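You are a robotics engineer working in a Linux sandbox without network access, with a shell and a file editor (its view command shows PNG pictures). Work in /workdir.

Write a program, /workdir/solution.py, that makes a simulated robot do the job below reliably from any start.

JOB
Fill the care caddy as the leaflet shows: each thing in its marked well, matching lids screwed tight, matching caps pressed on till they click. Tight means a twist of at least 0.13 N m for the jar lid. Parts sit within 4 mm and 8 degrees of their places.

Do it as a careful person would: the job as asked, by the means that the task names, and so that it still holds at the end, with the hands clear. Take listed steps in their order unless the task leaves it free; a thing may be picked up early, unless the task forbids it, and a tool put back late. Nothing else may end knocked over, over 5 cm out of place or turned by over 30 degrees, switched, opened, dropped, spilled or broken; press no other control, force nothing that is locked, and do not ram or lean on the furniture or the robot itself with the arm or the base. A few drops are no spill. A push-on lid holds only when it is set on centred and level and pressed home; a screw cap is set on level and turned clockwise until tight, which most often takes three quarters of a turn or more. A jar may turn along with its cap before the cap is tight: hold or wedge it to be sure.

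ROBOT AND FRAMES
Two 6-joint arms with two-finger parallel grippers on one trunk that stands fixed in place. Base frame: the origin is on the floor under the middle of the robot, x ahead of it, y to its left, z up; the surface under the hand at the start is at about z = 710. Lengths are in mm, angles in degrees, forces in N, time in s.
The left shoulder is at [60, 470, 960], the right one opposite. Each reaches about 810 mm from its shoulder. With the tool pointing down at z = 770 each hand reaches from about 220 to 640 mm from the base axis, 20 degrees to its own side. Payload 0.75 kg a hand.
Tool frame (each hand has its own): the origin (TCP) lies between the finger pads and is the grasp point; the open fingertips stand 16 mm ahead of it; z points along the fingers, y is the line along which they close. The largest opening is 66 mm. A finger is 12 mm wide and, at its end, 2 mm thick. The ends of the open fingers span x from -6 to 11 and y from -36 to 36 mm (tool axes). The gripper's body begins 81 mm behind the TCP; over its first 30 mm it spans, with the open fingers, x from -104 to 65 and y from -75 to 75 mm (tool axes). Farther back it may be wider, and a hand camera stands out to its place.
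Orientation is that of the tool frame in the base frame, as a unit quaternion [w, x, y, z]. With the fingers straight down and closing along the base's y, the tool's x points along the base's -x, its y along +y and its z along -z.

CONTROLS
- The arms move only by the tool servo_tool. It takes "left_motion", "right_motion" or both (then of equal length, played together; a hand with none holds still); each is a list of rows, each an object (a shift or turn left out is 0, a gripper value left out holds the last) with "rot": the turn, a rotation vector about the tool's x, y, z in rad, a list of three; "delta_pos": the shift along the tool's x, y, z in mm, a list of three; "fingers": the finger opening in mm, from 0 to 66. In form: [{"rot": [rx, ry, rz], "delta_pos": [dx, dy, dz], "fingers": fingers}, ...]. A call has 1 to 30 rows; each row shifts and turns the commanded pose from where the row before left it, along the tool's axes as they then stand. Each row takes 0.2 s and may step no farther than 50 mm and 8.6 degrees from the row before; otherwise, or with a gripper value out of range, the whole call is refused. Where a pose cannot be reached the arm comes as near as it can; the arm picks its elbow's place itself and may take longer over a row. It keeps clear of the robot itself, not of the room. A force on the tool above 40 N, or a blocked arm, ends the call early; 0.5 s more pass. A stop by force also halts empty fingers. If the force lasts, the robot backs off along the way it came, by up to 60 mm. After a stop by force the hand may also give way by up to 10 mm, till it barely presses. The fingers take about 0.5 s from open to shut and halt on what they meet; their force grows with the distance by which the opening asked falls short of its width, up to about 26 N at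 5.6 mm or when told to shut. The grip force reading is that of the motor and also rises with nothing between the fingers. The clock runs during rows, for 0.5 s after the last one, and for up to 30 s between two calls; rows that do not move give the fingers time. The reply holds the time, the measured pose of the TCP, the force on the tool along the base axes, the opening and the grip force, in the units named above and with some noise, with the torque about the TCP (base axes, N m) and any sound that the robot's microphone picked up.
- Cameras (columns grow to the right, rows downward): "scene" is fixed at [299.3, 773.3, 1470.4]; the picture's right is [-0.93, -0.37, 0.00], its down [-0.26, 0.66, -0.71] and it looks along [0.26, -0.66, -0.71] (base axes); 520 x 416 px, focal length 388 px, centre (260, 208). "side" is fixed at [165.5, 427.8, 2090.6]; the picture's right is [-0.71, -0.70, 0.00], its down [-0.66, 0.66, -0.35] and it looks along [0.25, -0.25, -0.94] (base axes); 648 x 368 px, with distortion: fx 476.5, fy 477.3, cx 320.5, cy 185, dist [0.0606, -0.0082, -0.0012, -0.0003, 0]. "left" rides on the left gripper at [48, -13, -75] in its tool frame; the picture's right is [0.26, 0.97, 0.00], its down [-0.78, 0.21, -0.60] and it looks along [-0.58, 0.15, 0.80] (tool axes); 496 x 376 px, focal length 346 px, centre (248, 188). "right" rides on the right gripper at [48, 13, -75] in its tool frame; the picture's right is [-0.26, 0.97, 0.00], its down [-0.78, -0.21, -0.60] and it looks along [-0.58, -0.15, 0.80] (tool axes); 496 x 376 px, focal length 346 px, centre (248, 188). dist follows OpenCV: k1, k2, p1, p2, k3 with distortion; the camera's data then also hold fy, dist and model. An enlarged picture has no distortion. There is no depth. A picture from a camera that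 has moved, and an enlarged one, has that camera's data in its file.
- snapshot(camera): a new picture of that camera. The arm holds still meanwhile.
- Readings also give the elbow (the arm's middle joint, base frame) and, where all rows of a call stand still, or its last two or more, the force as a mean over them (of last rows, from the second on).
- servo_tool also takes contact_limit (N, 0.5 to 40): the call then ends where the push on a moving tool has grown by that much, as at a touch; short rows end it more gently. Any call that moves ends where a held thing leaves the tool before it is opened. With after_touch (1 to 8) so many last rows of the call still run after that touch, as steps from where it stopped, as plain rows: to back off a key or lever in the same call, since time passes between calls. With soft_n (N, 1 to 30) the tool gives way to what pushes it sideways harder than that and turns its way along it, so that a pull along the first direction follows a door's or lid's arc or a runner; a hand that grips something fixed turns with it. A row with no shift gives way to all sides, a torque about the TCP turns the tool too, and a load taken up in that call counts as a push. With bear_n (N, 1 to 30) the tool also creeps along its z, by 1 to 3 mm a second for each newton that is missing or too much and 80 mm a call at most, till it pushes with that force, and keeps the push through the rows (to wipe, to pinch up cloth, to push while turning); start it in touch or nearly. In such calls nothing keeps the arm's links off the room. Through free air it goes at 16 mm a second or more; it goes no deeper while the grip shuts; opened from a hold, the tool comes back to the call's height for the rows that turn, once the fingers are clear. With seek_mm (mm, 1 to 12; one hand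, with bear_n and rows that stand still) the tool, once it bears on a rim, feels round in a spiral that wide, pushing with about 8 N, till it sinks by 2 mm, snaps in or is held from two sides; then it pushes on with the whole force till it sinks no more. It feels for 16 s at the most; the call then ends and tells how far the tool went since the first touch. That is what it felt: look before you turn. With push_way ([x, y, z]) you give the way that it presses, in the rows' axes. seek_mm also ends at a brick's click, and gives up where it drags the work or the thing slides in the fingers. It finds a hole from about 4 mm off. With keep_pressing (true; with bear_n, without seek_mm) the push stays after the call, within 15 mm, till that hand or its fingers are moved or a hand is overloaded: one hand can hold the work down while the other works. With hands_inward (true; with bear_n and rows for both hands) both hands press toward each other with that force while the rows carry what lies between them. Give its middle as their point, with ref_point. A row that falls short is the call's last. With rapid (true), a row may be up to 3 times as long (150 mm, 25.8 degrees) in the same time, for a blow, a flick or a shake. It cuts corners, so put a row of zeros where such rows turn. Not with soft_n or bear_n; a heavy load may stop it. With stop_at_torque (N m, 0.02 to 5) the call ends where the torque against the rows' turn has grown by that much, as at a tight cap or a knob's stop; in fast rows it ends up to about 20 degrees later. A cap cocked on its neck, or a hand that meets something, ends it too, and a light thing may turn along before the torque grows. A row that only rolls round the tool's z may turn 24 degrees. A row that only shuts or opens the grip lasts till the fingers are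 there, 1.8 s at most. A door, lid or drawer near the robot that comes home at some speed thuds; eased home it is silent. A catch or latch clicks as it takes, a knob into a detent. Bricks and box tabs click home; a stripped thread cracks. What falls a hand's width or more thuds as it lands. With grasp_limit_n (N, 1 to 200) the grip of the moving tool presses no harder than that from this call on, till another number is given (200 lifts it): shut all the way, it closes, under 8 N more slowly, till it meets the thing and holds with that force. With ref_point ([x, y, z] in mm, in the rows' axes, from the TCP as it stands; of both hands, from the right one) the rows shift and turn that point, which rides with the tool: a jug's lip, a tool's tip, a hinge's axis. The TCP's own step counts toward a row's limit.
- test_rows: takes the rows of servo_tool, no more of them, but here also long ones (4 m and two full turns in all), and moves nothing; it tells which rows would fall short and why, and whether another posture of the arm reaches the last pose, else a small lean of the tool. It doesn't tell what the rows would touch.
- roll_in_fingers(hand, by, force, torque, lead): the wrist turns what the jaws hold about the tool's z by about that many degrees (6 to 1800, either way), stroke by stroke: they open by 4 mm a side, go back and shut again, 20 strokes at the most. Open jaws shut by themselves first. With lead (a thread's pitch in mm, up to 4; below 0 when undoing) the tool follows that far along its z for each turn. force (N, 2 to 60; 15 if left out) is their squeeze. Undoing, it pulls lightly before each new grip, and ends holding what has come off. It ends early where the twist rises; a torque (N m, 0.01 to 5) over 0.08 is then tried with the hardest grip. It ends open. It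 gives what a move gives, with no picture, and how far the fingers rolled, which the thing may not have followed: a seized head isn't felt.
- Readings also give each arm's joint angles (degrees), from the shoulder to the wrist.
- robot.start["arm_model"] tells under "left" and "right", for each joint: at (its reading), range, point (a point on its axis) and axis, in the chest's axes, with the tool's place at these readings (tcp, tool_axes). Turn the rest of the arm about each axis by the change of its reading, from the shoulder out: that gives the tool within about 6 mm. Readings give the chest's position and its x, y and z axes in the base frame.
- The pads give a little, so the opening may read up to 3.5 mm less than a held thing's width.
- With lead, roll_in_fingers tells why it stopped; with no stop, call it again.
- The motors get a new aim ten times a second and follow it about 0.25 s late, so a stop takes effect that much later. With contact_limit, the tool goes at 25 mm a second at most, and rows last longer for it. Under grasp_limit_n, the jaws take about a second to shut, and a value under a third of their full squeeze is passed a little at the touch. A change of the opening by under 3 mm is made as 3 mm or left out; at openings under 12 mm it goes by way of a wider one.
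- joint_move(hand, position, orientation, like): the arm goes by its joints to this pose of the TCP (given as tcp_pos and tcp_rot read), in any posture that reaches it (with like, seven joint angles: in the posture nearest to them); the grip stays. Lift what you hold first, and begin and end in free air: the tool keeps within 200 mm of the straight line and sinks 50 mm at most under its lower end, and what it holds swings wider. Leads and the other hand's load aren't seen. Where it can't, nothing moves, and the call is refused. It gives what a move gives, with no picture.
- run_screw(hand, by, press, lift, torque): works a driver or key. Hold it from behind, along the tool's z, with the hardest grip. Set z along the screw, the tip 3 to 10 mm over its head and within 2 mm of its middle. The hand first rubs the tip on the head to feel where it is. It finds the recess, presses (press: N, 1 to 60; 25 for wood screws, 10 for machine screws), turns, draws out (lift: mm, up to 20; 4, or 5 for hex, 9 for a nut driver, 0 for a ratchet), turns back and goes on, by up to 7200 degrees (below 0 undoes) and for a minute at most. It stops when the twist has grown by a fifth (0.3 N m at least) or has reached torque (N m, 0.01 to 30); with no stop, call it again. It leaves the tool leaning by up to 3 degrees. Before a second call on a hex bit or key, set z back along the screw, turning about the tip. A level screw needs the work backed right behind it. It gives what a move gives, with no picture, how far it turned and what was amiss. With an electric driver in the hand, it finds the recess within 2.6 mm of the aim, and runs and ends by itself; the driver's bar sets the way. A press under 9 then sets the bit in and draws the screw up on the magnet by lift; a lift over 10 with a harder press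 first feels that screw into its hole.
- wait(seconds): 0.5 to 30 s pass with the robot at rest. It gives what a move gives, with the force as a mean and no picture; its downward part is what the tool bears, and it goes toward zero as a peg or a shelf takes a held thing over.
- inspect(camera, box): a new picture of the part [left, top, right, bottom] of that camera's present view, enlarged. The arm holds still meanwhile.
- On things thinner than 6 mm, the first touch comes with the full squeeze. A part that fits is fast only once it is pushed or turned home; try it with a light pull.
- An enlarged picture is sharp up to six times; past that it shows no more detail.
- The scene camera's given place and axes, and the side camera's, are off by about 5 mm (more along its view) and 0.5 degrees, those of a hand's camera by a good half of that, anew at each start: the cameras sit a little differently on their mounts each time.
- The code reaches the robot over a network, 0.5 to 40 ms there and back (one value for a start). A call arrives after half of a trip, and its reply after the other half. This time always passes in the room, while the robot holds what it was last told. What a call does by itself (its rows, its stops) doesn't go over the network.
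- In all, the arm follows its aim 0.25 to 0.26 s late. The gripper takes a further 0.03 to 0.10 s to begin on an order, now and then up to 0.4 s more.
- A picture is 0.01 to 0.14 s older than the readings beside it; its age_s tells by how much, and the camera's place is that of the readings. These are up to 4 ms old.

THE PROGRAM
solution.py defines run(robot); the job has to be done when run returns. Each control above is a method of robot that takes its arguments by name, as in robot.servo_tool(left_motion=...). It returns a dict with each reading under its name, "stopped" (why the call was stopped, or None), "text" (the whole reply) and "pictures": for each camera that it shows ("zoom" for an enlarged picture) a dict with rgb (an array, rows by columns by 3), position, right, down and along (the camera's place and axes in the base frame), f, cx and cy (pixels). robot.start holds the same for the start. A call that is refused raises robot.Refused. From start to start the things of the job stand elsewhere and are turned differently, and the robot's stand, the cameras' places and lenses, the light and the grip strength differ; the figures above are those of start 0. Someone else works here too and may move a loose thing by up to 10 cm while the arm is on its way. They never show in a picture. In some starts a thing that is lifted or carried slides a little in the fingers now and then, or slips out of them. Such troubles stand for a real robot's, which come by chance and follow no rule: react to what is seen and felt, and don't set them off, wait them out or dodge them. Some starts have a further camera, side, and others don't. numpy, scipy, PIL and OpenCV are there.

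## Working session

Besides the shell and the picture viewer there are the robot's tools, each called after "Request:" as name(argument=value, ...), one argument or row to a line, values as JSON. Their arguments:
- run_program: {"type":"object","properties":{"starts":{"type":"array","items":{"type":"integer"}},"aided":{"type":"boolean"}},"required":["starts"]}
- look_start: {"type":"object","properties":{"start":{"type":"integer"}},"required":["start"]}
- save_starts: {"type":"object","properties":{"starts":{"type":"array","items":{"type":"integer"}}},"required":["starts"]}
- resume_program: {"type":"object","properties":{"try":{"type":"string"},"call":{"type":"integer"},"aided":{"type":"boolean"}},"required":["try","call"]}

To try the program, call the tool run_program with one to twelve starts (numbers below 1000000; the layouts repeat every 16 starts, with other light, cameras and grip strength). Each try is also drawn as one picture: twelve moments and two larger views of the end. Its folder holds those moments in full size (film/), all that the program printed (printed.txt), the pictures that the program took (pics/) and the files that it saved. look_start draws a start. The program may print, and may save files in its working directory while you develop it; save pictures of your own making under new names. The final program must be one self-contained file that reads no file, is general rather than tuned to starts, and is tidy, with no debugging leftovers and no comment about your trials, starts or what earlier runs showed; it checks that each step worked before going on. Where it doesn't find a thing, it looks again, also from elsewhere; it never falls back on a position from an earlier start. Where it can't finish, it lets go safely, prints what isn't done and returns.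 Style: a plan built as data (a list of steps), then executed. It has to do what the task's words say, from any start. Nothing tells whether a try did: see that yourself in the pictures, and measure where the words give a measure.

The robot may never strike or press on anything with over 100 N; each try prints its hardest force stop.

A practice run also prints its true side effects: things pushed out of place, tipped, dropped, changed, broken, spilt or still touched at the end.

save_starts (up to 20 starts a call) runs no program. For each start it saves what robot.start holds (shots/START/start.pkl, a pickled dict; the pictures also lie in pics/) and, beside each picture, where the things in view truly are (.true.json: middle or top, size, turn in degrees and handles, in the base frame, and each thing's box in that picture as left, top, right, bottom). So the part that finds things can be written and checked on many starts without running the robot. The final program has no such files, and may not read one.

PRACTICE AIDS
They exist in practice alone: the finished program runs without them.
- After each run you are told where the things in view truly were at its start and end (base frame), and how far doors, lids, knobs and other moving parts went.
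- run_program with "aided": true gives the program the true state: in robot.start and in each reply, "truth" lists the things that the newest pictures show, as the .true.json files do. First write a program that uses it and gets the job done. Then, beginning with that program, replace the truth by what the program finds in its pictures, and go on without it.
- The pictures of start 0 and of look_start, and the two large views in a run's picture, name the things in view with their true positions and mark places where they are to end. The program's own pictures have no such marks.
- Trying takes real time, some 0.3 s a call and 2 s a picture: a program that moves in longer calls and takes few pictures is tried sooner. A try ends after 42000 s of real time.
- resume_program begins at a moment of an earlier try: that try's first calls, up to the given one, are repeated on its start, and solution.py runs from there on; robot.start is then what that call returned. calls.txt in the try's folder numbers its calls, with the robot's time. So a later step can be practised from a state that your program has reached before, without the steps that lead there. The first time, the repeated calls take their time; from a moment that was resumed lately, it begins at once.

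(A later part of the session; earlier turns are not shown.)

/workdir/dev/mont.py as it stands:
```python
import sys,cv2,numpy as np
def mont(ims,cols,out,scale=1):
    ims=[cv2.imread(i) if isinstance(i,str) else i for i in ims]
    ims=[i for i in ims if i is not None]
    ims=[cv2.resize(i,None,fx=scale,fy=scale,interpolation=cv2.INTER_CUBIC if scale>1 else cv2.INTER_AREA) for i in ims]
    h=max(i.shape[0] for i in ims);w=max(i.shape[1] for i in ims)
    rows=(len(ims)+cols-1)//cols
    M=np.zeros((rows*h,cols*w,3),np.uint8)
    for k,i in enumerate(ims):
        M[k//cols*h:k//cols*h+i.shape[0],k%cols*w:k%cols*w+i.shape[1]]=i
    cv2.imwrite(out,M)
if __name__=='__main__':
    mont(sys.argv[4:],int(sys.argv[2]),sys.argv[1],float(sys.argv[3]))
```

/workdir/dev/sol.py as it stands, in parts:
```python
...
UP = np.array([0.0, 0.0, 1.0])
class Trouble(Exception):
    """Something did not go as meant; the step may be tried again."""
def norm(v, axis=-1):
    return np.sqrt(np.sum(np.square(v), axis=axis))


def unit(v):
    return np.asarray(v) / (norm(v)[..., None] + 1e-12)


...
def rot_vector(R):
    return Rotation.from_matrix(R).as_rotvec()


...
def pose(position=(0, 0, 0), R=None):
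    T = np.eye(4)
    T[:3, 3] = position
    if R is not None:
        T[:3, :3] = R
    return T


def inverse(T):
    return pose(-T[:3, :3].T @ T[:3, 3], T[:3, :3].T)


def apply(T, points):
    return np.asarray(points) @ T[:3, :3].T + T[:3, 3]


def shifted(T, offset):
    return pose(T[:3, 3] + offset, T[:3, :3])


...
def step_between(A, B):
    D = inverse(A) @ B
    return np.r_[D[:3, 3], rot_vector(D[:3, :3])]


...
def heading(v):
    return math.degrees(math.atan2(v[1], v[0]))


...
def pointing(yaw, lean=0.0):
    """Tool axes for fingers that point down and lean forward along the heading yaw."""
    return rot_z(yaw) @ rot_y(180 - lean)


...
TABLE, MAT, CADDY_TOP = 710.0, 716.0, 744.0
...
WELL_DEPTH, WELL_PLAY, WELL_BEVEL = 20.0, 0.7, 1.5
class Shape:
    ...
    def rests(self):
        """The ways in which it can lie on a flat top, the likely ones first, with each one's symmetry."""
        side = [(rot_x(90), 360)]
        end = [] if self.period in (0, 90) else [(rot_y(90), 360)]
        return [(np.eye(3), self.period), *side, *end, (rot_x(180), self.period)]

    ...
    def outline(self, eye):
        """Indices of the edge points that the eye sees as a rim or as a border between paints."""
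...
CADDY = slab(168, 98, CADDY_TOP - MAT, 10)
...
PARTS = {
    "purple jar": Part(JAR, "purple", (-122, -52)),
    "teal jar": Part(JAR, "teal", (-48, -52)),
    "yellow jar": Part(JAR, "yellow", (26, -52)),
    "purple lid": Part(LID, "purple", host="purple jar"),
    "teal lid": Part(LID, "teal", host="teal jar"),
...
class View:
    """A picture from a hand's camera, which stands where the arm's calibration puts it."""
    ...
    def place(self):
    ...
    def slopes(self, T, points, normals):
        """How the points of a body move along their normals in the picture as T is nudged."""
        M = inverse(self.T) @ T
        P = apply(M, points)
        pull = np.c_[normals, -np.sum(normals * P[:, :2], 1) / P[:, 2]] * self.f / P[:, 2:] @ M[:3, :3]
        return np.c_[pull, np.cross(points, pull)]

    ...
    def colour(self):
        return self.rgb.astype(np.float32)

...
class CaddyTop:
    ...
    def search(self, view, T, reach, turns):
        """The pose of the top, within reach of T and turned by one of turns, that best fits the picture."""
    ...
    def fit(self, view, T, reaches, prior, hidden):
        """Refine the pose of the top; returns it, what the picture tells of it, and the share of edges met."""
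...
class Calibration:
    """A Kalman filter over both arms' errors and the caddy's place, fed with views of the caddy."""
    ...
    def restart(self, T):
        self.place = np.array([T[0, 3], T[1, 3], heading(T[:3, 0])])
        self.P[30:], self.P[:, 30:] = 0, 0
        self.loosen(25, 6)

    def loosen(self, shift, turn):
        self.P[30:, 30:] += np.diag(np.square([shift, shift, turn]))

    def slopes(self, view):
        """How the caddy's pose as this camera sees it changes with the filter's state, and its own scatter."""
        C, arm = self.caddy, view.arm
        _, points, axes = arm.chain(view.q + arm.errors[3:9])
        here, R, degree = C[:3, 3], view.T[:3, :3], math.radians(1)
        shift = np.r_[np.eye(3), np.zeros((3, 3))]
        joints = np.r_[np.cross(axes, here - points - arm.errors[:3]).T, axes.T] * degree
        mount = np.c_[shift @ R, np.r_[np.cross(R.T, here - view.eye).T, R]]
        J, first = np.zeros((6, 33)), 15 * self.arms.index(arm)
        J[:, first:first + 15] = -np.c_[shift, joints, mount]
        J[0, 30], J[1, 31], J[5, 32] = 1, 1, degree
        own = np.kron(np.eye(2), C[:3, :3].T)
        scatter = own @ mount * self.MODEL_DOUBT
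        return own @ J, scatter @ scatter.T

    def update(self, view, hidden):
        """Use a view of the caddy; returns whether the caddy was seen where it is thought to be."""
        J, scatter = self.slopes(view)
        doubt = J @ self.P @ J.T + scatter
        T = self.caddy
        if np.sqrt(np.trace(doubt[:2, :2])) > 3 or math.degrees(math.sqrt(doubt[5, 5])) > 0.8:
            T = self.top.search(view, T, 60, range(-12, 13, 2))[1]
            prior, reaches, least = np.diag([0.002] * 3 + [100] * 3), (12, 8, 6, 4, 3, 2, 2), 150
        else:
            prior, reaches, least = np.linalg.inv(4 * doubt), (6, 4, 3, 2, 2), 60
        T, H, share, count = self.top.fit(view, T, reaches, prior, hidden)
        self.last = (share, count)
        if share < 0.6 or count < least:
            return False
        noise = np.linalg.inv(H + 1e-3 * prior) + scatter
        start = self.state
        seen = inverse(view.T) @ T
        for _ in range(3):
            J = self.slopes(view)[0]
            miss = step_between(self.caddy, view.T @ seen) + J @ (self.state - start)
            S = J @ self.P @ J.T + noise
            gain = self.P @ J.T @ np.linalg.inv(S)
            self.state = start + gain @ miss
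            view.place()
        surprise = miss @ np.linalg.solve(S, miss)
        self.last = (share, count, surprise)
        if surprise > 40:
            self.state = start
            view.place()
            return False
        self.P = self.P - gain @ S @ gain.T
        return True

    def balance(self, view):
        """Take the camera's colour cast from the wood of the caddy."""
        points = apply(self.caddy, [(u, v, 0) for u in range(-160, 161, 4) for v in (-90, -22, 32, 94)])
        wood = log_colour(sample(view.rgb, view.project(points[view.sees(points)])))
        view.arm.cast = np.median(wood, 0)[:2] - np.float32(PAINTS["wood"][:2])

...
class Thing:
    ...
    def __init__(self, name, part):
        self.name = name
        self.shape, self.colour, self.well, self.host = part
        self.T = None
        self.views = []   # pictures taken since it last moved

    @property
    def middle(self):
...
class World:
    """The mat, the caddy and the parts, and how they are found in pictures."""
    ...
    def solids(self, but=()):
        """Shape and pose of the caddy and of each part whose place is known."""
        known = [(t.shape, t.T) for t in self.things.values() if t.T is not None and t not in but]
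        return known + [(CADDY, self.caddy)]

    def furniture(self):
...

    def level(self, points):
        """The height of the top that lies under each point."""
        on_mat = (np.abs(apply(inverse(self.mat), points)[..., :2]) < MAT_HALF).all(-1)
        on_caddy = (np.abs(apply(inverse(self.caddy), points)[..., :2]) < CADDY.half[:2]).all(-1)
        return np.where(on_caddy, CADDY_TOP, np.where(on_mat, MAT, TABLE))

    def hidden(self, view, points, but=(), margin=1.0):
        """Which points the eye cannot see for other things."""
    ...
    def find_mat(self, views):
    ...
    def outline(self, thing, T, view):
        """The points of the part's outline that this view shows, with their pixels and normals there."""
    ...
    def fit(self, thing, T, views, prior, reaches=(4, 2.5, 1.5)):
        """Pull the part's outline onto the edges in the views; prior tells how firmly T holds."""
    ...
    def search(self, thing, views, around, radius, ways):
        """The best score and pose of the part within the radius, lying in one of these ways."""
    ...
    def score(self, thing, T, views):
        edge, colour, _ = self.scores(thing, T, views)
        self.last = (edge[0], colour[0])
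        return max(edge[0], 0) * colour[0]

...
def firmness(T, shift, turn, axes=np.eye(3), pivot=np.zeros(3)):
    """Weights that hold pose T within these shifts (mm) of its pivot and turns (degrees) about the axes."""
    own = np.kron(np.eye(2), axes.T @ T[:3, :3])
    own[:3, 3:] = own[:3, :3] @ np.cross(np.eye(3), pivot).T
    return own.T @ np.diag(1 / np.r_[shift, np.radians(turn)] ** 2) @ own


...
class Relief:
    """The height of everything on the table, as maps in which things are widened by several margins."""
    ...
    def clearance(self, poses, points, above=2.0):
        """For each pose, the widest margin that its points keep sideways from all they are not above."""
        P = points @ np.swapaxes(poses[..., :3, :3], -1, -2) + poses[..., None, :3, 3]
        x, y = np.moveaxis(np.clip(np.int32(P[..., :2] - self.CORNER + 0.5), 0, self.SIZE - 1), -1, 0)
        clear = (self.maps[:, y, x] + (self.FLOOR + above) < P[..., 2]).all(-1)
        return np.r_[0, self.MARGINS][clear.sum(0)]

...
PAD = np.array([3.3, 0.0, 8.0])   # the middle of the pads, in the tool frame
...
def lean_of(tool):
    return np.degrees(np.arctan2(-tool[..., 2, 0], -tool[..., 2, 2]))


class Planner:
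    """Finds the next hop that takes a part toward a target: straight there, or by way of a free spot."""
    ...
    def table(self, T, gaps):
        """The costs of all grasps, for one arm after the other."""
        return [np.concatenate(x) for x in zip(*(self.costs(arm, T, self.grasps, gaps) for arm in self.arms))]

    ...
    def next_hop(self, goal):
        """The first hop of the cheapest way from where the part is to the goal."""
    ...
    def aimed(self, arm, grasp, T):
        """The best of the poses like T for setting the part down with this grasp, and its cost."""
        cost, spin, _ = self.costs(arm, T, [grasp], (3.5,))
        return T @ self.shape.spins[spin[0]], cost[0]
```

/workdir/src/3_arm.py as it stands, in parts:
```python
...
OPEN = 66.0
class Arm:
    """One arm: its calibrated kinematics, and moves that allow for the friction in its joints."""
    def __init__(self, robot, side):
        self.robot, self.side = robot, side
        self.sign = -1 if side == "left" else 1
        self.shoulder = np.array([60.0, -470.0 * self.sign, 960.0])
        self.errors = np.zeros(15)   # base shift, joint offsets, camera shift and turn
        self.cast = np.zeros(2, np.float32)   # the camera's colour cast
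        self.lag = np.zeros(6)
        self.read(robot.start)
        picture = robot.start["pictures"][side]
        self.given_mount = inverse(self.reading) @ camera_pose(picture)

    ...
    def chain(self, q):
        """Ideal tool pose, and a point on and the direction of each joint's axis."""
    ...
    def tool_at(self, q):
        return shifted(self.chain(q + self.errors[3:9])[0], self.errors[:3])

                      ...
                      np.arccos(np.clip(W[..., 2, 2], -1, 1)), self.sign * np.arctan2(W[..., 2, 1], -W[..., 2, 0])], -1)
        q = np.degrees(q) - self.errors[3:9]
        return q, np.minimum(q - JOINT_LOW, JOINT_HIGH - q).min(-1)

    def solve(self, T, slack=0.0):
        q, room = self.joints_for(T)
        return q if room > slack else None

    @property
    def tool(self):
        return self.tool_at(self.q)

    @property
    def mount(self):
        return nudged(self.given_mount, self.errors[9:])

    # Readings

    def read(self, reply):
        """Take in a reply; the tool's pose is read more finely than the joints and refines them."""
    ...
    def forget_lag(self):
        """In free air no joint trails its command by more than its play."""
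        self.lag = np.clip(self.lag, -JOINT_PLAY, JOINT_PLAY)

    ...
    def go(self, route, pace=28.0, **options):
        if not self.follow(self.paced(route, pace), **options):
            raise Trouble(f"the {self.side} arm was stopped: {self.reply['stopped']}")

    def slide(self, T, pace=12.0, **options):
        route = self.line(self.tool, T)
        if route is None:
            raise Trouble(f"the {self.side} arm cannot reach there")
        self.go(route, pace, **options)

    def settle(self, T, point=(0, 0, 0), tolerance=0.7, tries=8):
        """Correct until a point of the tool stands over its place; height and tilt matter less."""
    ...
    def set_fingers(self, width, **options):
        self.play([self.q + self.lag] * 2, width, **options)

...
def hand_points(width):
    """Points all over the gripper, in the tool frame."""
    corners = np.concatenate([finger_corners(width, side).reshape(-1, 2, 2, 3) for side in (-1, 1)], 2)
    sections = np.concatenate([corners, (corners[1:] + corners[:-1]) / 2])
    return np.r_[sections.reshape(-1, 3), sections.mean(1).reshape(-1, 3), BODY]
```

```bash
cd /workdir && python3 - <<'E'
import re
p='src/3_arm.py';s=open(p).read()
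s=s.replace('''    @property
    def tool(self):''','''    def raised(self, q, rise, back=0):
        """Joint readings with the tool higher by rise, and drawn back as far as its reach demands."""
        T = self.tool_at(q)
        inward = unit((self.shoulder - T[:3, 3]) * [1, 1, 0])
        options = (self.solve(shifted(T, rise * UP + way * inward)) for way in range(back, 200, 8))
        return next((high for high in options if high is not None), q)

    @property
    def tool(self):''')
s=s.replace('''        self.lag = np.zeros(6)
        self.read(robot.start)''','''        self.lag = np.zeros(6)
        self.load, self.grip = None, None   # the part in the fingers, and its pose in the tool frame
        self.read(robot.start)''')
open(p,'w').write(s)
p='src/5_world.py';s=open(p).read()
s=s.replace('''        return known + [(CADDY, self.caddy)]
''','''        return known if CADDY in but else known + [(CADDY, self.caddy)]
''')
s=s.replace('''        self.T = None
        self.views = []   # pictures taken since it last moved
''','''        self.T = None
        self.views = []   # pictures taken since it last moved
        self.done = False
''')
s=s.replace('''    def level(self, points):''','''    def track_caddy(self, view):
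        """Update the caddy's place from a view; what is in it moves along."""
        seen = self.calibration.update(view, lambda points: self.hidden(view, points, [CADDY]))
        for thing in self.things.values():
            if thing.done:
                thing.T = self.goal(thing)
        return seen

    def level(self, points):''')
open(p,'w').write(s)
E
cat > src/7_looking.py <<'E'
# ---------------------------------------------------------------- moving about and looking

SEARCH_ORDER = [name for word in ("bottle", "jar", "lid", "cap", "red", "blue", "medium", "soft", "eraser", "white",
                                  "stiff", "black") for name in PARTS if word in name.split()]   # plainest first
SURVEY_ROWS = {"left": (0, 150, 300, 450, 600), "right": (-50, -200, -350, -480)}


class Scout:
    """Takes the hands safely from place to place and finds things with their cameras."""

    def __init__(self, robot):
        self.robot = robot
        self.arms = [Arm(robot, "left"), Arm(robot, "right")]
        self.calibration = Calibration(self.arms)
        self.world = World(self.calibration)

    def travel(self, arm, goal, fingers=None):
        """Go to these joint readings by the lowest way that keeps clear of everything."""
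        if self.world.mat is None:
            return arm.go(np.linspace(arm.q, goal, 9)[1:], 35, fingers=fingers)
        relief = Relief(self.world, [arm.load])
        points = hand_points(max(arm.width, fingers or 0))
        if arm.load:
            points = np.r_[points, apply(arm.grip, arm.load.shape.corners)]
        best = (-1, None)
        for height, back in product((0, 780, 810, 840, 870, 900, 940), (0, 48)):
            ends = [arm.raised(q, max(height - arm.tool_at(q)[2, 3], 0), back) for q in (arm.q, goal)]
            across = np.linspace(*ends, 3 + int(np.abs(ends[1] - ends[0]).max() / 1.5))
            margin = relief.clearance(np.array([arm.tool_at(q) for q in across]), points, 14).min()
            if margin > best[0]:
                best = (margin, [*np.linspace(arm.q, ends[0], 4)[1:], *across[1:], *np.linspace(ends[1], goal, 4)[1:]])
            if margin == Relief.MARGINS[-1]:
                break
        log('travel', arm.side, height, back, best[0])  #dbg
        arm.go(best[1], 26 if arm.load else 35, fingers=fingers)

    def park(self, arm):
        goal = arm.solve(pose([230, -480 * arm.sign, 990], pointing(0)))
        if np.abs(goal - arm.q).max() > 5:
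            self.travel(arm, goal, OPEN)

    def take_turn(self, arm):
        """The other arm makes room for this one."""
        self.park(self.arms[1 - self.arms.index(arm)])

    def look(self, arm):
        arm.rest()
        view = View(self.robot.snapshot(camera=arm.side)["pictures"][arm.side], arm)
        if arm.load:
            arm.load.T = view.tool @ arm.grip
        return view

    def look_from(self, arm, q):
        self.take_turn(arm)
        self.travel(arm, q, OPEN)
        return self.look(arm)

    @staticmethod
    def viewpoints(arm, point, distances, leans, swings):
        """Joint readings, well above the table, at which the camera has the point in its free view."""
        for distance, lean, swing in product(distances, leans, swings):
            R = pointing(heading(point - arm.shoulder) + swing, lean)
            T = pose(point - R @ apply(arm.mount, distance * unit([0, -0.17, 1])), R)
            q = arm.solve(T, 5)
            if T[2, 3] > 860 and T[0, 3] < 570 and q is not None and q[2] > 30:
                yield q

    # At the start

    def find_caddy(self):
        best = (0, None, None)
        for arm, y in zip(self.arms[:1] * 3 + self.arms[1:] * 2, (50, -70, 170, 0, -120)):
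            view = self.look_from(arm, next(self.viewpoints(arm, [500, y, CADDY_TOP], [350], range(-20, 45, 5), [0])))
            score, T = self.calibration.top.search(view, pose([510, y, CADDY_TOP]), 160, range(0, 360, 6))
            best = max(best, (score, T, view), key=lambda found: found[0])
            if best[0] > 200 or (best[0] > 100 and y == 170):
                break
        self.calibration.restart(best[1])
        if not self.world.track_caddy(best[2]) and best[0] < 100:
            raise Trouble("the caddy was not found")

    def calibrate(self, arm):
        """Look at the caddy from the places that tell most about this arm's errors."""
        calibration, views = self.calibration, []
        for k in range(12):
            spots, distances = ([0], (350, 410)) if len(views) < 2 else ((-80, 80), (200, 270, 340))
            options = [q for u in spots for q in self.viewpoints(
                arm, apply(calibration.caddy, [u, 0, 0]), distances, range(-25, 41, 10), range(-60, 61, 20) if k else [0])]
            worth = [calibration.worth(arm, q) if k else arm.tool_at(q)[2, 3] for q in options]
            view = self.look_from(arm, options[np.argsort(worth)[len(views) - k - 1]])
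            if self.world.track_caddy(view):
                views.append(view)
            if len(views) == 8:
                break
        if len(views) < 5:
            raise Trouble(f"the {arm.side} arm could not be calibrated")
        calibration.balance(views[1])
        return views

    def survey(self, arm):
        """Pictures of this arm's side of the table."""
        views = []
        for row, y in enumerate(SURVEY_ROWS[arm.side]):
            for x in (280, 440, 590)[::1 if row % 2 else -1]:
                q = next(self.viewpoints(arm, [x, y, MAT], (370, 340), range(-25, 30, 5), (0, 20, -20)), None)
                if q is not None:
                    views.append(self.look_from(arm, q))
                    self.world.track_caddy(views[-1])
        return views

    def take_stock(self):
        for arm in self.arms:
            self.park(arm)
        self.find_caddy()
        views, wide = [], []
        for arm in self.arms:
            views += self.calibrate(arm)
            wide += self.survey(arm)
        for view in views + wide:
            view.place()
        self.world.find_mat(wide)
        for name in SEARCH_ORDER:
            self.find(self.world.things[name], views + wide, (450, 70), (260, 620), 0.1)

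    # Finding parts

    def find(self, thing, views, around, radius, least):
        """Search the views for the part, lying in any way; returns whether it was found."""
        best = (least, None)
        for rank, way in enumerate(thing.shape.rests()):
            score, T = self.world.search(thing, views, around, radius, [way])
            best = max(best, (score - 0.02 * rank, T), key=lambda found: found[0])
            if best[0] > 0.3:
                break
        thing.T = best[1]
        log('find', thing.name, round(best[0], 2), None if thing.T is None else thing.middle)  #dbg
        return thing.T is not None

    def look_for(self, thing, around):
        """Look anew for a part that is not where it was: first around that place, then everywhere."""
        thing.T, views = None, []
        arm = min(self.arms, key=lambda arm: norm(around - arm.shoulder))
        for swing in (-25, 25, 0):
            q = next(self.viewpoints(arm, [*around[:2], MAT], (400, 360, 320), range(-15, 45, 5), (swing, swing / 2, 0)), None)
            if q is not None:
                views.append(self.look_from(arm, q))
                self.world.track_caddy(views[-1])
                if len(views) > 1 and self.find(thing, views, around, 140, 0.22):
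                    return
        for arm in self.arms:
            views += self.survey(arm)
        if not self.find(thing, views, (450, 70), (260, 620), 0.12):
            raise Trouble("it is nowhere to be seen")
E
python3 - <<'E'
p='/workdir/src/4_views.py';s=open(p).read()
s=s.replace('''    def slopes(self, view):
        """How the caddy's pose as this camera sees it changes with the filter's state, and its own scatter."""
        C, arm = self.caddy, view.arm
        _, points, axes = arm.chain(view.q + arm.errors[3:9])
        here, R, degree = C[:3, 3], view.T[:3, :3], math.radians(1)
''','''    def slopes(self, arm, q):
        """How the caddy's pose as the arm's camera sees it changes with the filter's state, and its own scatter."""
        C, camera = self.caddy, arm.tool_at(q) @ arm.mount
        _, points, axes = arm.chain(q + arm.errors[3:9])
        here, R, degree = C[:3, 3], camera[:3, :3], math.radians(1)
''').replace("np.cross(R.T, here - view.eye)","np.cross(R.T, here - camera[:3, 3])").replace("self.slopes(view)","self.slopes(view.arm, view.q)")
s=s.replace('''    def update(self, view, hidden):''','''    def worth(self, arm, q):
        """How much a view of the caddy from there would tell; nothing if it is too slanted."""
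        if unit((arm.tool_at(q) @ arm.mount - self.caddy)[:3, 3])[2] < 0.55:
            return 0.0
        J, scatter = self.slopes(arm, q)
        return np.linalg.slogdet(J @ self.P @ J.T + scatter)[1] - np.linalg.slogdet(scatter)[1]

    def update(self, view, hidden):''')
s=s.replace("self.last = (share, count)\n","self.last = (share, count)  #dbg\n").replace("self.last = (share, count, surprise)\n","self.last = (share, count, surprise)  #dbg\n")
open(p,'w').write(s)
p='/workdir/src/5_world.py';s=open(p).read()
s=s.replace("self.last = (edge[0], colour[0])\n","self.last = (edge[0], colour[0])  #dbg\n")
open(p,'w').write(s)
E
cat > src/8_job.py <<'E'
# ---------------------------------------------------------------- handling the parts

class Job(Scout):
    """The steps of the work."""

    def check(self, thing, view):
        """Refit a resting part to a close view; returns whether it is still about there."""
        T, rest = thing.T, min((R for R, _ in thing.shape.rests()), key=lambda R: -abs(R[2] @ thing.T[2, :3]))
        fitted = self.world.fit(thing, T, [view], firmness(T, [4, 4, 1], [1.5, 1.5, 5]))
        score = self.world.score(thing, fitted, [view])
        log('check', thing.name, round(score, 2), self.world.last, step_between(T, fitted) * [1, 1, 1, 57, 57, 57])  #dbg
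        draw(self, thing, fitted, view, 'check')  #dbg
        if score > 0.2:
            thing.T = fitted
        return score > 0.2

    def approach(self, thing, goal):
        """Bring a hand before the part, till what it sees there agrees with the grasp; returns the hop."""
        for _ in range(5):
            if thing.T is None:
                self.look_for(thing, np.array([450, 70, MAT]))
            hop = Planner(self.world, self.arms, thing).next_hop(goal)
            if hop is None:
                raise Trouble("no hand can take it there")
            arm, before = hop.arm, thing.T
            log('hop', thing.name, arm.side, 'lean', lean_of(hop.start @ hop.grasp.tool), 'open', hop.opening, hop.target is goal, hop.target[:3, 3])  #dbg
            self.take_turn(arm)
            self.travel(arm, arm.solve(hop.start @ hop.grasp.tool @ pose(-Planner.BACK * UP)), hop.opening)
            view = self.look(arm)
            self.world.track_caddy(view)
            if not self.check(thing, view):
                self.look_for(thing, thing.middle)
                continue
            change = step_between(before, thing.T)
            if norm(change[:3]) < 6 and math.degrees(norm(change[3:])) < 8:
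                return hop._replace(start=thing.T @ inverse(before) @ hop.start)
        raise Trouble("it was never where it had been seen")

    def pick(self, thing, hop):
        arm, tool = hop.arm, hop.start @ hop.grasp.tool
        arm.slide(tool @ pose(-10 * UP))
        arm.settle(tool @ pose(-10 * UP), PAD, 1.2, 3)
        arm.slide(tool, 5)
        log('at grasp', apply(arm.tool, PAD) - apply(tool, PAD))  #dbg
        arm.settle(tool, PAD, 1.5, 2)
        log('at grasp', apply(arm.tool, PAD) - apply(tool, PAD))  #dbg
        arm.set_fingers(0)
        arm.rest()
        log('closed', arm.width, hop.grasp.width, arm.squeeze, apply(arm.tool, PAD) - apply(tool, PAD))  #dbg
        if not -4.5 < arm.width - hop.grasp.width < 2:
            self.let_go(arm, hop.opening)
            raise Trouble("the fingers missed it")
        grip = inverse(arm.tool) @ hop.start
        arm.load, arm.grip = thing, shifted(grip, [0, (inverse(hop.grasp.tool) - grip)[1, 3], 0])
        self.check_grip(arm, self.look(arm))
        arm.go([arm.raised(arm.q, rise) for rise in (10, 20, 30, 40)], 12)

    def check_grip(self, arm, view):
        thing, T = arm.load, view.tool @ arm.grip
        pivot = apply(inverse(arm.grip), PAD)
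        T = self.world.fit(thing, T, [view], firmness(T, [2, 1.5, 2], [1.5, 2, 1.5], view.tool[:3, :3], pivot), (3, 2, 1.2, 0.8))
        score = self.world.score(thing, T, [view])
        grip = inverse(view.tool) @ T
        log('grip', round(score, 2), self.world.last, 'foot', (grip - arm.grip)[:3, 3], 'turn', np.degrees(rot_vector(grip[:3, :3] @ arm.grip[:3, :3].T)), 'w', arm.width)  #dbg
        draw(self, thing, T, view, 'grip')  #dbg
        arm.grip, thing.T = grip, T

    def let_go(self, arm, opening):
        if arm.load:
            arm.load.T, arm.load = arm.tool @ arm.grip, None
        arm.set_fingers(opening)
        arm.forget_lag()
        arm.slide(arm.tool @ pose(-Planner.BACK * UP))

    def carry(self, thing, hop, goal):
        """Bring the held part over its target; returns the pose in which it is to end."""
        arm, final = hop.arm, hop.target is goal
        planner = Planner(self.world, self.arms, thing)
        target, _ = planner.aimed(arm, hop.grasp, hop.target)
        self.travel(arm, arm.solve(shifted(target @ hop.grasp.tool, 45 * UP)))
        if final:
            self.calibration.loosen(0.5, 0.2)
        view = self.look(arm)
        self.check_grip(arm, view)
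        seen = self.world.track_caddy(view)
        log('caddy', seen, self.calibration.last, self.calibration.place)  #dbg
        return self.world.goal(thing) @ inverse(goal) @ target if final else target

    def lower(self, arm, target, depth):
        """Set the held part down; the last depth of the way is in a well."""
        tool, foot = target @ inverse(arm.grip), arm.grip[:3, 3]
        over = shifted(tool, (depth + 7) * UP)
        arm.slide(over)
        ok = arm.settle(over, foot)
        trace('over', arm, target, ok)  #dbg
        for height in ([depth, depth - 8, 4, 0, -3, -6] if depth else [3, 0, -3, -6]):
            arm.slide(shifted(tool, height * UP), 4, free=False)
            trace(f'down {height}', arm, target)  #dbg

    def bring(self, thing):
        """Take the part over its goal, by way of free spots where need be; returns the hop and the goal."""
        for _ in range(6):
            goal = self.world.goal(thing)
            hop = self.approach(thing, goal)
            self.pick(thing, hop)
            target = self.carry(thing, hop, goal)
            if hop.target is goal:
                return hop, target
            self.lower(hop.arm, target, 0)
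            self.let_go(hop.arm, hop.grasp.width + 14)
            thing.T = target
            self.check(thing, self.look(hop.arm))
        raise Trouble("it did not get there")

    def seat(self, thing):
        hop, target = self.bring(thing)
        self.lower(hop.arm, target, WELL_DEPTH)
        self.let_go(hop.arm, hop.grasp.width + 7)
        thing.T = target
        view = self.look(hop.arm)
        self.world.track_caddy(view)
        self.check(thing, view)
        thing.done = True
E
cat > dev/hooks.py <<'E'
import pickle, time, os
np.set_printoptions(precision=2, suppress=True, linewidth=200, legacy='1.25')
class Spy:
    """counts calls, keeps the last truth"""
    def __init__(s, robot, n=0): s.r=robot; s.start=robot.start; s.Refused=robot.Refused; s.n=n; s.truth=None; s.t=0
    def __getattr__(s, name):
        def call(**kw):
            rep=getattr(s.r,name)(**kw); s.n+=1
            s.t=rep.get('time_s',s.t)
            if rep.get('truth'): s.truth=rep['truth']
            if rep.get('stopped'): log('STOPPED',name,rep['stopped'])
            for l in rep['text'].splitlines():
                if 'sound' in l or 'click' in l or 'thud' in l or 'crack' in l: log('SOUND',l)
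            return rep
        return call
SPY=None
def log(*a):
    with open('log.txt','a') as f: print(f'[{SPY.n if SPY else 0} {SPY.t if SPY else 0:.0f}]',*[round(float(x),2) if isinstance(x,(float,np.floating)) else np.array(x) if isinstance(x,tuple) else x for x in a],file=f)
def trace(tag,arm,target,*a):
    T=arm.tool@arm.grip
    log('  ',tag,'off',(T-target)[:3,3],'rot',np.degrees(rot_vector(T[:3,:3]@target[:3,:3].T)),'F',arm.force,'M',arm.moment,'lag',arm.lag,'w',arm.width,*a)
def draw(job,thing,T,view,tag):
    if SPY is None: return
    _,_,px,_=job.world.outline(thing,T,view); im=np.ascontiguousarray(view.rgb[...,::-1]).copy()
    for p in px: cv2.circle(im,np.int32(np.round(p)),0,(0,255,255),-1)
    cv2.putText(im,f'{SPY.n} {thing.name} {tag}',(4,14),0,.5,(255,255,255))
    os.makedirs('d',exist_ok=True); cv2.imwrite(f'd/{SPY.n:04d}_{tag}.jpg',im,[1,90])
    pickle.dump(dict(name=thing.name,T=T,tag=tag,side=view.arm.side,q=view.q,width=view.width,rgb=view.rgb,f=view.f,centre=view.centre,state=job.calibration.state,
        given=view.arm.given_mount,cast=view.arm.cast,things={k:t.T for k,t in job.world.things.items()},mat=job.world.mat,truth=SPY.truth,grip=view.arm.grip),open(f'd/{SPY.n:04d}_{tag}.pkl','wb'))
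def save(job,tag=''):
    c=job.calibration
    pickle.dump(dict(state=c.state,P=c.P,mat=job.world.mat,things={k:(t.T,t.done) for k,t in job.world.things.items()},
        arms=[(a.cast,a.lag,a.given_mount,a.load and a.load.name,a.grip,a.reply) for a in job.arms]),open(f'state{SPY.n}.pkl','wb'))
    log('SAVE',SPY.n,tag)
def begin(robot,resume=None):
    """resume=(try,call)"""
    global SPY
    SPY=Spy(robot,resume[1] if resume else 0)
    if not resume: return Job(SPY)
    d=pickle.load(open(f'/workdir/runs/{resume[0]}/state{resume[1]}.pkl','rb'))
    SPY.start=pickle.load(open('/workdir/shots/0/start.pkl','rb')); job=Job(SPY)
    job.calibration.state=d['state'];job.calibration.P=d['P'];job.world.mat=d['mat']
    for k,(T,done) in d['things'].items(): job.world.things[k].T=T;job.world.things[k].done=done
    for a,(cast,lag,mount,load,grip,reply) in zip(job.arms,d['arms']):
        a.cast,a.lag,a.given_mount,a.load,a.grip=cast,lag,mount,load and job.world.things[load],grip
        a.read(robot.start if a.side+'_tcp_pos' in robot.start else reply)
    return job
E
cat > dev/build.py <<'E'
import glob,sys,shutil
s='\n\n'.join(open(f).read().rstrip('\n')+'\n' for f in sorted(glob.glob('/workdir/src/*.py')))
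h=open('/workdir/dev/hooks.py').read()
open('/workdir/dev/sol.py','w').write(s+'\n\n'+h)
if sys.argv[1:]==['final']: open('/workdir/solution.py','w').write(''.join(l for l in s.splitlines(True) if not l.rstrip().endswith('#dbg')))
elif sys.argv[1:]: open('/workdir/solution.py','w').write(s+'\n\n'+h+'\n\n'+(f'RESUME=({sys.argv[2]!r},{sys.argv[3]})' if sys.argv[2:] else 'RESUME=None')+'\n'+open(sys.argv[1]).read())
print(len(s.splitlines()),'lines')
E
cat > dev/e3.py <<'E'
def run(robot):
    job=begin(robot,RESUME)
    if not RESUME: job.take_stock()
    for name,t in job.world.things.items():
        if t.done or t.host: continue
        save(job,name)
        try: job.seat(t)
        except Trouble as e:
            log('TROUBLE',name,e);print('trouble',name,e);break
        if name=='yellow jar': save(job,'end');break
E
python3 dev/build.py dev/e3.py
```

```text
1515 lines
```

Request:
run_program(
  starts=[0],
  aided=true,
)

```text
start 0: the program ran to its end; ended at 423 s after 298 calls; force stops 0; side effects: none; picture: runs/013_start0/film.png
truly, at the start (base frame, mm): care caddy middle [514.0, 50.0, 730.0], turned -90.0 degrees; cleaner bottle middle [594.0, 350.0, 763.0], turned -90.0 degrees; protector bottle middle [620.0, 262.0, 763.0], turned -124.0 degrees; freshener bottle middle [532.0, 365.0, 763.0], turned -152.0 degrees; paint dauber middle [600.0, -275.0, 755.0], turned -90.0 degrees; paint dauber middle [607.0, -181.0, 755.0], turned -156.0 degrees; paint dauber middle [600.0, -330.0, 755.0], turned -90.0 degrees; paint dauber middle [509.0, -378.0, 749.0], turned -8.0 degrees; soft sneaker brush middle [437.0, 252.0, 736.0], turned -3.0 degrees; medium sneaker brush middle [298.0, 307.0, 730.0], turned 123.0 degrees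; stiff sneaker brush middle [393.0, 456.0, 736.0], turned -81.0 degrees; cream jar middle [538.0, -250.0, 738.0], turned -90.0 degrees; cream jar middle [538.0, -325.0, 738.0], turned -90.0 degrees; cream jar middle [270.0, -138.0, 732.0], turned -57.0 degrees; suede eraser middle [349.0, -260.0, 733.0], turned -147.0 degrees; spray cap middle [526.0, 441.0, 729.0], turned -143.0 degrees
truly, at the end (base frame, mm): care caddy middle [515.0, 50.0, 730.0], turned -90.0 degrees; cleaner bottle middle [594.0, 350.0, 763.0], turned -90.0 degrees; protector bottle middle [620.0, 262.0, 763.0], turned -124.0 degrees; freshener bottle middle [532.0, 365.0, 763.0], turned -152.0 degrees; paint dauber middle [600.0, -275.0, 755.0], turned -90.0 degrees; paint dauber middle [607.0, -181.0, 755.0], turned -156.0 degrees; paint dauber middle [600.0, -330.0, 755.0], turned -90.0 degrees; paint dauber middle [509.0, -378.0, 749.0], turned -8.0 degrees; soft sneaker brush middle [437.0, 252.0, 736.0], turned -3.0 degrees; medium sneaker brush middle [298.0, 307.0, 730.0], turned 123.0 degrees; stiff sneaker brush middle [393.0, 456.0, 736.0], turned -81.0 degrees; cream jar middle [464.0, 171.0, 746.0], turned 1.0 degrees; cream jar middle [464.0, 97.0, 746.0], turned 0.0 degrees; cream jar middle [464.0, 23.0, 746.0], turned -90.0 degrees; suede eraser middle [349.0, -260.0, 733.0], turned -147.0 degrees; spray cap middle [526.0, 441.0, 729.0], turned -143.0 degrees
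```

```bash
cd /workdir && grep -v "travel\|find" runs/013_start0/log.txt | cut -c1-230; python3 dev/mont.py v/m.png 4 0.75 runs/013_start0/d/*.jpg
```

```text
[135 195] SAVE 135 purple jar
[135 195] hop purple jar right lean 10.03 open 60.0 False [244.  28. 710.]
[138 222] check purple jar 0.58 [0.75 0.77] [-0.83  0.36  0.61  0.05 -1.16 -1.84]
[143 227] at grasp [-1.09 -1.41 -1.06]
[144 228] at grasp [-0.01  0.65 -1.01]
[146 230] closed 39.1 40 26.1 [-0.13  0.29 -0.86]
[148 231] grip 0.41 [0.63 0.65] foot [ 0.59 -0.42  0.35] turn [-0.22  0.31 -0.47] w 39.1
[152 238] grip 0.5 [0.68 0.74] foot [ 0.21  0.03 -0.25] turn [-0.28  0.22 -0.02] w 39.1
[152 238] caddy True [ 0.85 79.    1.82] [514.03  43.84 -90.51]
[161 246]    over off [ 4.92  4.23 14.42] rot [ 0.98 -0.3  -0.44] F [-0.1 -6.2 10.8] M [0.3  0.89 0.54] lag [ 0.16  0.75  0.28 -0.13 -0.08  0.07] w 39.1 False
[162 247]    down 3 off [ 4.92  4.23 14.42] rot [ 0.98 -0.3  -0.44] F [ 0.4 -6.8 11.9] M [0.28 0.96 0.57] lag [ 0.52  1.77  0.73 -0.2  -0.53  0.05] w 39.1
[163 249]    down 0 off [ 5.    4.67 14.28] rot [ 1.07 -0.27 -0.51] F [ -2.1 -10.4  13.2] M [0.34 0.87 0.43] lag [ 0.53  2.09  0.75 -0.35 -0.79  0.03] w 39.1
[164 250]    down -3 off [ 5.63  6.79 14.53] rot [ 1.29 -0.33 -0.51] F [-0.2 -7.6 12.7] M [0.26 0.81 0.56] lag [ 0.53  2.26  1.14 -0.33 -1.12  0.06] w 39.1
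[165 253]    down -6 off [ 6.24  8.93 14.59] rot [ 1.74 -0.55 -0.58] F [-1.9 -7.7 10.5] M [0.23 0.68 0.33] lag [ 0.48  2.56  1.17 -0.22 -0.95 -0.11] w 39.1
[169 257] check purple jar 0.09 [0.16 0.55] [ 0.59 -1.12  0.18 -0.14 -0.14 -0.34]
[169 257] hop purple jar left lean 0.0 open 60.0 True [463.13 166.3  724.  ]
[173 267] check purple jar 0.06 [0.1 0.6] [ 0.12 -1.16  0.56 -0.1   0.12 -1.62]
[179 275] hop purple jar left lean -0.0 open 60.0 True [463.13 166.3  724.  ]
[182 279] check purple jar 0.6 [0.73 0.82] [-0.6   0.27  1.4  -0.99  0.4  -0.35]
[185 283] at grasp [-2.34  1.76 -1.34]
[186 284] at grasp [ 1.02 -0.69 -0.78]
[188 286] closed 39.4 40 25.9 [ 1.13 -1.22 -0.85]
[190 287] grip 0.44 [0.57 0.77] foot [-0.29  0.03  0.32] turn [ 0.01 -0.44  0.2 ] w 39.4
[194 293] grip 0.45 [0.62 0.73] foot [0.08 0.04 0.07] turn [-0.27  0.08  0.19] w 39.4
[194 293] caddy True [  0.99 227.     0.14] [514.14  43.74 -90.53]
[197 295]    over off [ 0.58 -0.05 26.01] rot [-0.02 -0.03 -0.05] F [-2.1  1.3  0.4] M [ 0.04  0.13 -0.05] lag [ 0.16  0.43 -0.06 -0.09  0.08  0.32] w 39.4 True
[198 296]    down 20.0 off [ 0.93 -0.42 20.52] rot [-0.01 -0.14 -0.04] F [0.8 0.7 1.5] M [ 0.03  0.13 -0.06] lag [ 0.15  0.72  0.46 -0.   -0.11  0.3 ] w 39.4
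[199 298]    down 12.0 off [ 0.29 -0.3  11.65] rot [ 0.02 -0.15 -0.12] F [ 0.9 -0.5  2.1] M [ 0.05  0.13 -0.07] lag [0.09 0.72 0.26 0.12 0.08 0.3 ] w 39.4
[200 298]    down 4 off [-0.07 -0.7   4.22] rot [-0.13 -0.16  0.02] F [-0.5 -0.8  2.8] M [ 0.09  0.12 -0.08] lag [-0.22  0.86  0.09  0.1   0.19  0.23] w 39.4
[201 299]    down 0 off [ 0.08 -0.79  1.16] rot [0.03 0.04 0.01] F [-11.4   7.5   6.2] M [-0.12 -0.15 -0.09] lag [-0.22  0.75 -0.03  0.1  -0.39  0.15] w 39.4
[202 300]    down -3 off [ 0.31 -0.79  0.93] rot [-0.13 -0.17  0.03] F [ 2.2 -2.4 11.6] M [ 0.45  0.19 -0.04] lag [-0.21  1.22  0.23  0.1  -0.29  0.07] w 39.4
[203 301]    down -6 off [ 0.37 -0.82  0.86] rot [-0.15 -0.22  0.02] F [-4.1  2.3 14.6] M [ 0.36  0.12 -0.08] lag [-0.22  1.59  0.1   0.12 -0.52 -0.02] w 39.4
[207 305] check purple jar 0.59 [0.73 0.81] [ 0.16 -0.74  1.5  -0.06 -0.74  1.44]
[207 305] SAVE 207 teal jar
[207 305] hop teal jar right lean -5.0 open 47.0 False [244.  28. 710.]
[211 316] check teal jar 0.57 [0.72 0.79] [-0.3   1.07  0.75  1.    0.21  0.69]
[214 320] at grasp [-0.73  0.14 -1.12]
[214 320] at grasp [-0.73  0.14 -1.12]
[216 322] closed 39.1 40 26.1 [-0.65  0.16 -1.42]
[218 323] grip 0.45 [0.65 0.69] foot [-0.4  -0.5   0.68] turn [ 0.2  -0.24 -0.23] w 39.1
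[222 331] grip 0.52 [0.75 0.69] foot [-0.04  0.09 -0.1 ] turn [-0.01 -0.09 -0.41] w 39.1
[222 331] caddy False [0. 0.] [514.17  43.73 -90.55]
[231 338]    over off [ 4.11 -0.89 14.13] rot [-0.21 -0.32  0.37] F [ -3.3 -17.6  12.9] M [0.43 0.83 0.58] lag [ 0.16  0.75  0.28  0.13 -0.08  0.32] w 39.1 False
[232 339]    down 3 off [ 4.1  -0.79 14.13] rot [-0.19 -0.32  0.37] F [ -3.6 -16.8  12.5] M [0.46 0.76 0.5 ] lag [ 0.43  1.76  0.57  0.53 -1.43  0.88] w 39.1
[233 341]    down 0 off [ 3.85 -0.08 14.05] rot [-0.05 -0.11  0.19] F [ 0.  -5.  11.3] M [0.05 0.78 0.34] lag [ 0.49  2.02  0.7   0.24 -1.74  0.91] w 39.1
[234 343]    down -3 off [ 3.23  1.3  13.63] rot [0.26 0.14 0.21] F [-1.4 -8.6 10.6] M [0.02 0.69 0.35] lag [ 0.53  2.27  0.77 -0.01 -1.84  1.13] w 39.1
[235 345]    down -6 off [ 3.3   0.92 13.63] rot [0.06 0.08 0.27] F [ -3.3 -12.8  10.1] M [0.05 0.64 0.27] lag [ 0.49  2.53  0.87 -0.26 -2.36  1.14] w 39.1
[239 349] check teal jar 0.49 [0.68 0.72] [-0.59 -2.01 -0.24 -0.44 -1.33 -1.11]
[239 349] hop teal jar left lean 3.66 open 60.0 True [462.63  92.23 724.  ]
[243 360] check teal jar 0.6 [0.73 0.82] [-2.44  0.87  1.24  0.55  2.21 -0.5 ]
[248 365] at grasp [-1.47 -3.3   8.68]
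[250 367] at grasp [ 3.36  5.63 -9.46]
[252 370] closed 39.4 40 26.3 [ 2.45  5.24 -9.46]
[254 370] grip 0.44 [0.62 0.7 ] foot [-0.92 -0.23 -0.14] turn [ 0.11 -0.84 -0.16] w 39.4
[258 376] grip 0.42 [0.66 0.63] foot [-0.13  0.04  0.2 ] turn [-0.18 -0.03  0.15] w 39.4
[258 376] caddy True [  0.92 235.     0.34] [514.07  43.72 -90.58]
[262 380]    over off [ 0.13 -0.22 27.72] rot [0.06 0.31 0.04] F [-9.7  9.5  1.5] M [0.01 0.01 0.12] lag [ 0.16  0.44 -0.28 -0.13 -0.08 -0.18] w 39.4 True
[263 381]    down 20.0 off [ 0.4   0.37 17.63] rot [ 0.08 -0.01 -0.19] F [-2.2  2.5  2.1] M [-0.09  0.03  0.05] lag [ 0.19  0.47  0.34 -0.07  0.1   0.01] w 39.4
[264 382]    down 12.0 off [-0.46  0.2   9.77] rot [ 0.11 -0.15 -0.43] F [-2.9  3.5  3.2] M [0.03 0.11 0.01] lag [0.11 0.65 0.06 0.14 0.34 0.24] w 39.4
[265 383]    down 4 off [ 0.13 -0.27  6.47] rot [-0.05 -0.21 -0.4 ] F [-8.3  9.1  9.1] M [ 0.15  0.16 -0.11] lag [-0.21  1.12 -0.51  0.24 -0.01  0.62] w 39.1
[266 384]    down 0 off [ 0.69 -0.45  6.39] rot [-0.14 -0.29 -0.18] F [-10.9  10.1  11.8] M [-0.1   0.09 -0.25] lag [-0.18  1.52 -0.48  0.34 -0.34  0.44] w 39.1
[267 385]    down -3 off [ 1.04 -0.65  6.34] rot [-0.16  0.07 -0.03] F [-14.1  13.6  17.7] M [-0.13 -0.01 -0.22] lag [-0.09  1.57  0.08  0.11 -1.18  0.72] w 39.1
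[268 387]    down -6 off [ 1.34 -0.88  6.25] rot [-0.19 -0.11  0.02] F [-9.8 10.2 20.2] M [ 0.02  0.45 -0.08] lag [ 0.21  1.93  0.52 -0.23 -1.28  0.45] w 39.1
[272 391] check teal jar 0.54 [0.74 0.73] [ 1.23 -0.97  0.88  0.2  -0.74  0.1 ]
[272 391] SAVE 272 yellow jar
[272 391] hop yellow jar left lean 24.99 open 60.0 True [462.17  18.14 724.  ]
[275 396] check yellow jar 0.47 [0.79 0.59] [-1.03 -0.26  0.66 -1.32  0.3  -0.58]
[278 399] at grasp [-1.26  1.07  0.15]
[279 400] at grasp [ 0.34 -0.3  -0.03]
[281 403] closed 39.1 40 26.3 [ 1.32 -1.84  0.1 ]
[283 404] grip 0.23 [0.63 0.37] foot [-1.65  0.    1.11] turn [ 0.04 -2.03  0.46] w 39.1
[287 410] grip 0.5 [0.6  0.84] foot [-0.63 -0.01  0.89] turn [0.14 0.84 0.03] w 39.1
[287 410] caddy True [  0.98 184.     0.18] [514.56  43.59 -90.56]
[288 411]    over off [ 0.27  0.05 29.12] rot [-0.22  0.07  0.24] F [-11.6  10.8   2.1] M [-0.1  -0.1   0.01] lag [ 0.16  0.75 -0.28 -0.13 -0.07  0.32] w 39.1 True
[289 413]    down 20.0 off [ 1.45 -0.79 22.34] rot [-0.01 -0.18  0.08] F [-7.5  6.2  2.4] M [0.06 0.16 0.05] lag [ 0.15  0.77  0.17  0.14 -0.34 -0.64] w 39.1
[290 414]    down 12.0 off [ 0.84 -1.81 13.03] rot [-0.11 -0.23 -0.24] F [-1.3  0.5  1.7] M [0.16 0.14 0.03] lag [ 0.06  0.59  0.79  0.21 -0.22 -0.24] w 39.1
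[291 416]    down 4 off [ 0.83 -2.13  5.42] rot [-0.29 -0.3  -0.4 ] F [-1.4  1.4  1.6] M [0.12 0.1  0.04] lag [-0.22  0.68  0.64 -0.02 -0.08  0.13] w 39.1
[292 417]    down 0 off [ 0.64 -1.1   1.81] rot [-0.07 -0.26 -0.39] F [-0.3 -0.4  2.3] M [ 0.14  0.1  -0.1 ] lag [-0.21  0.79  0.57  0.08 -0.26  0.38] w 39.1
[293 418]    down -3 off [ 0.53 -1.46  0.7 ] rot [-0.17  0.03  0.09] F [-11.  10.   6.] M [ 0.02 -0.15 -0.11] lag [-0.18  0.94  0.64  0.14 -0.47  0.09] w 39.1
[294 418]    down -6 off [ 0.67 -2.03  0.68] rot [-0.28 -0.    0.01] F [-9.1  8.6  9.8] M [0.09 0.09 0.02] lag [-0.21  1.21  0.69  0.13 -0.72 -0.62] w 39.1
[298 423] check yellow jar 0.56 [0.75 0.75] [ 0.85  1.    0.66  0.56 -0.97  0.25]
[298 423] SAVE 298 end
```

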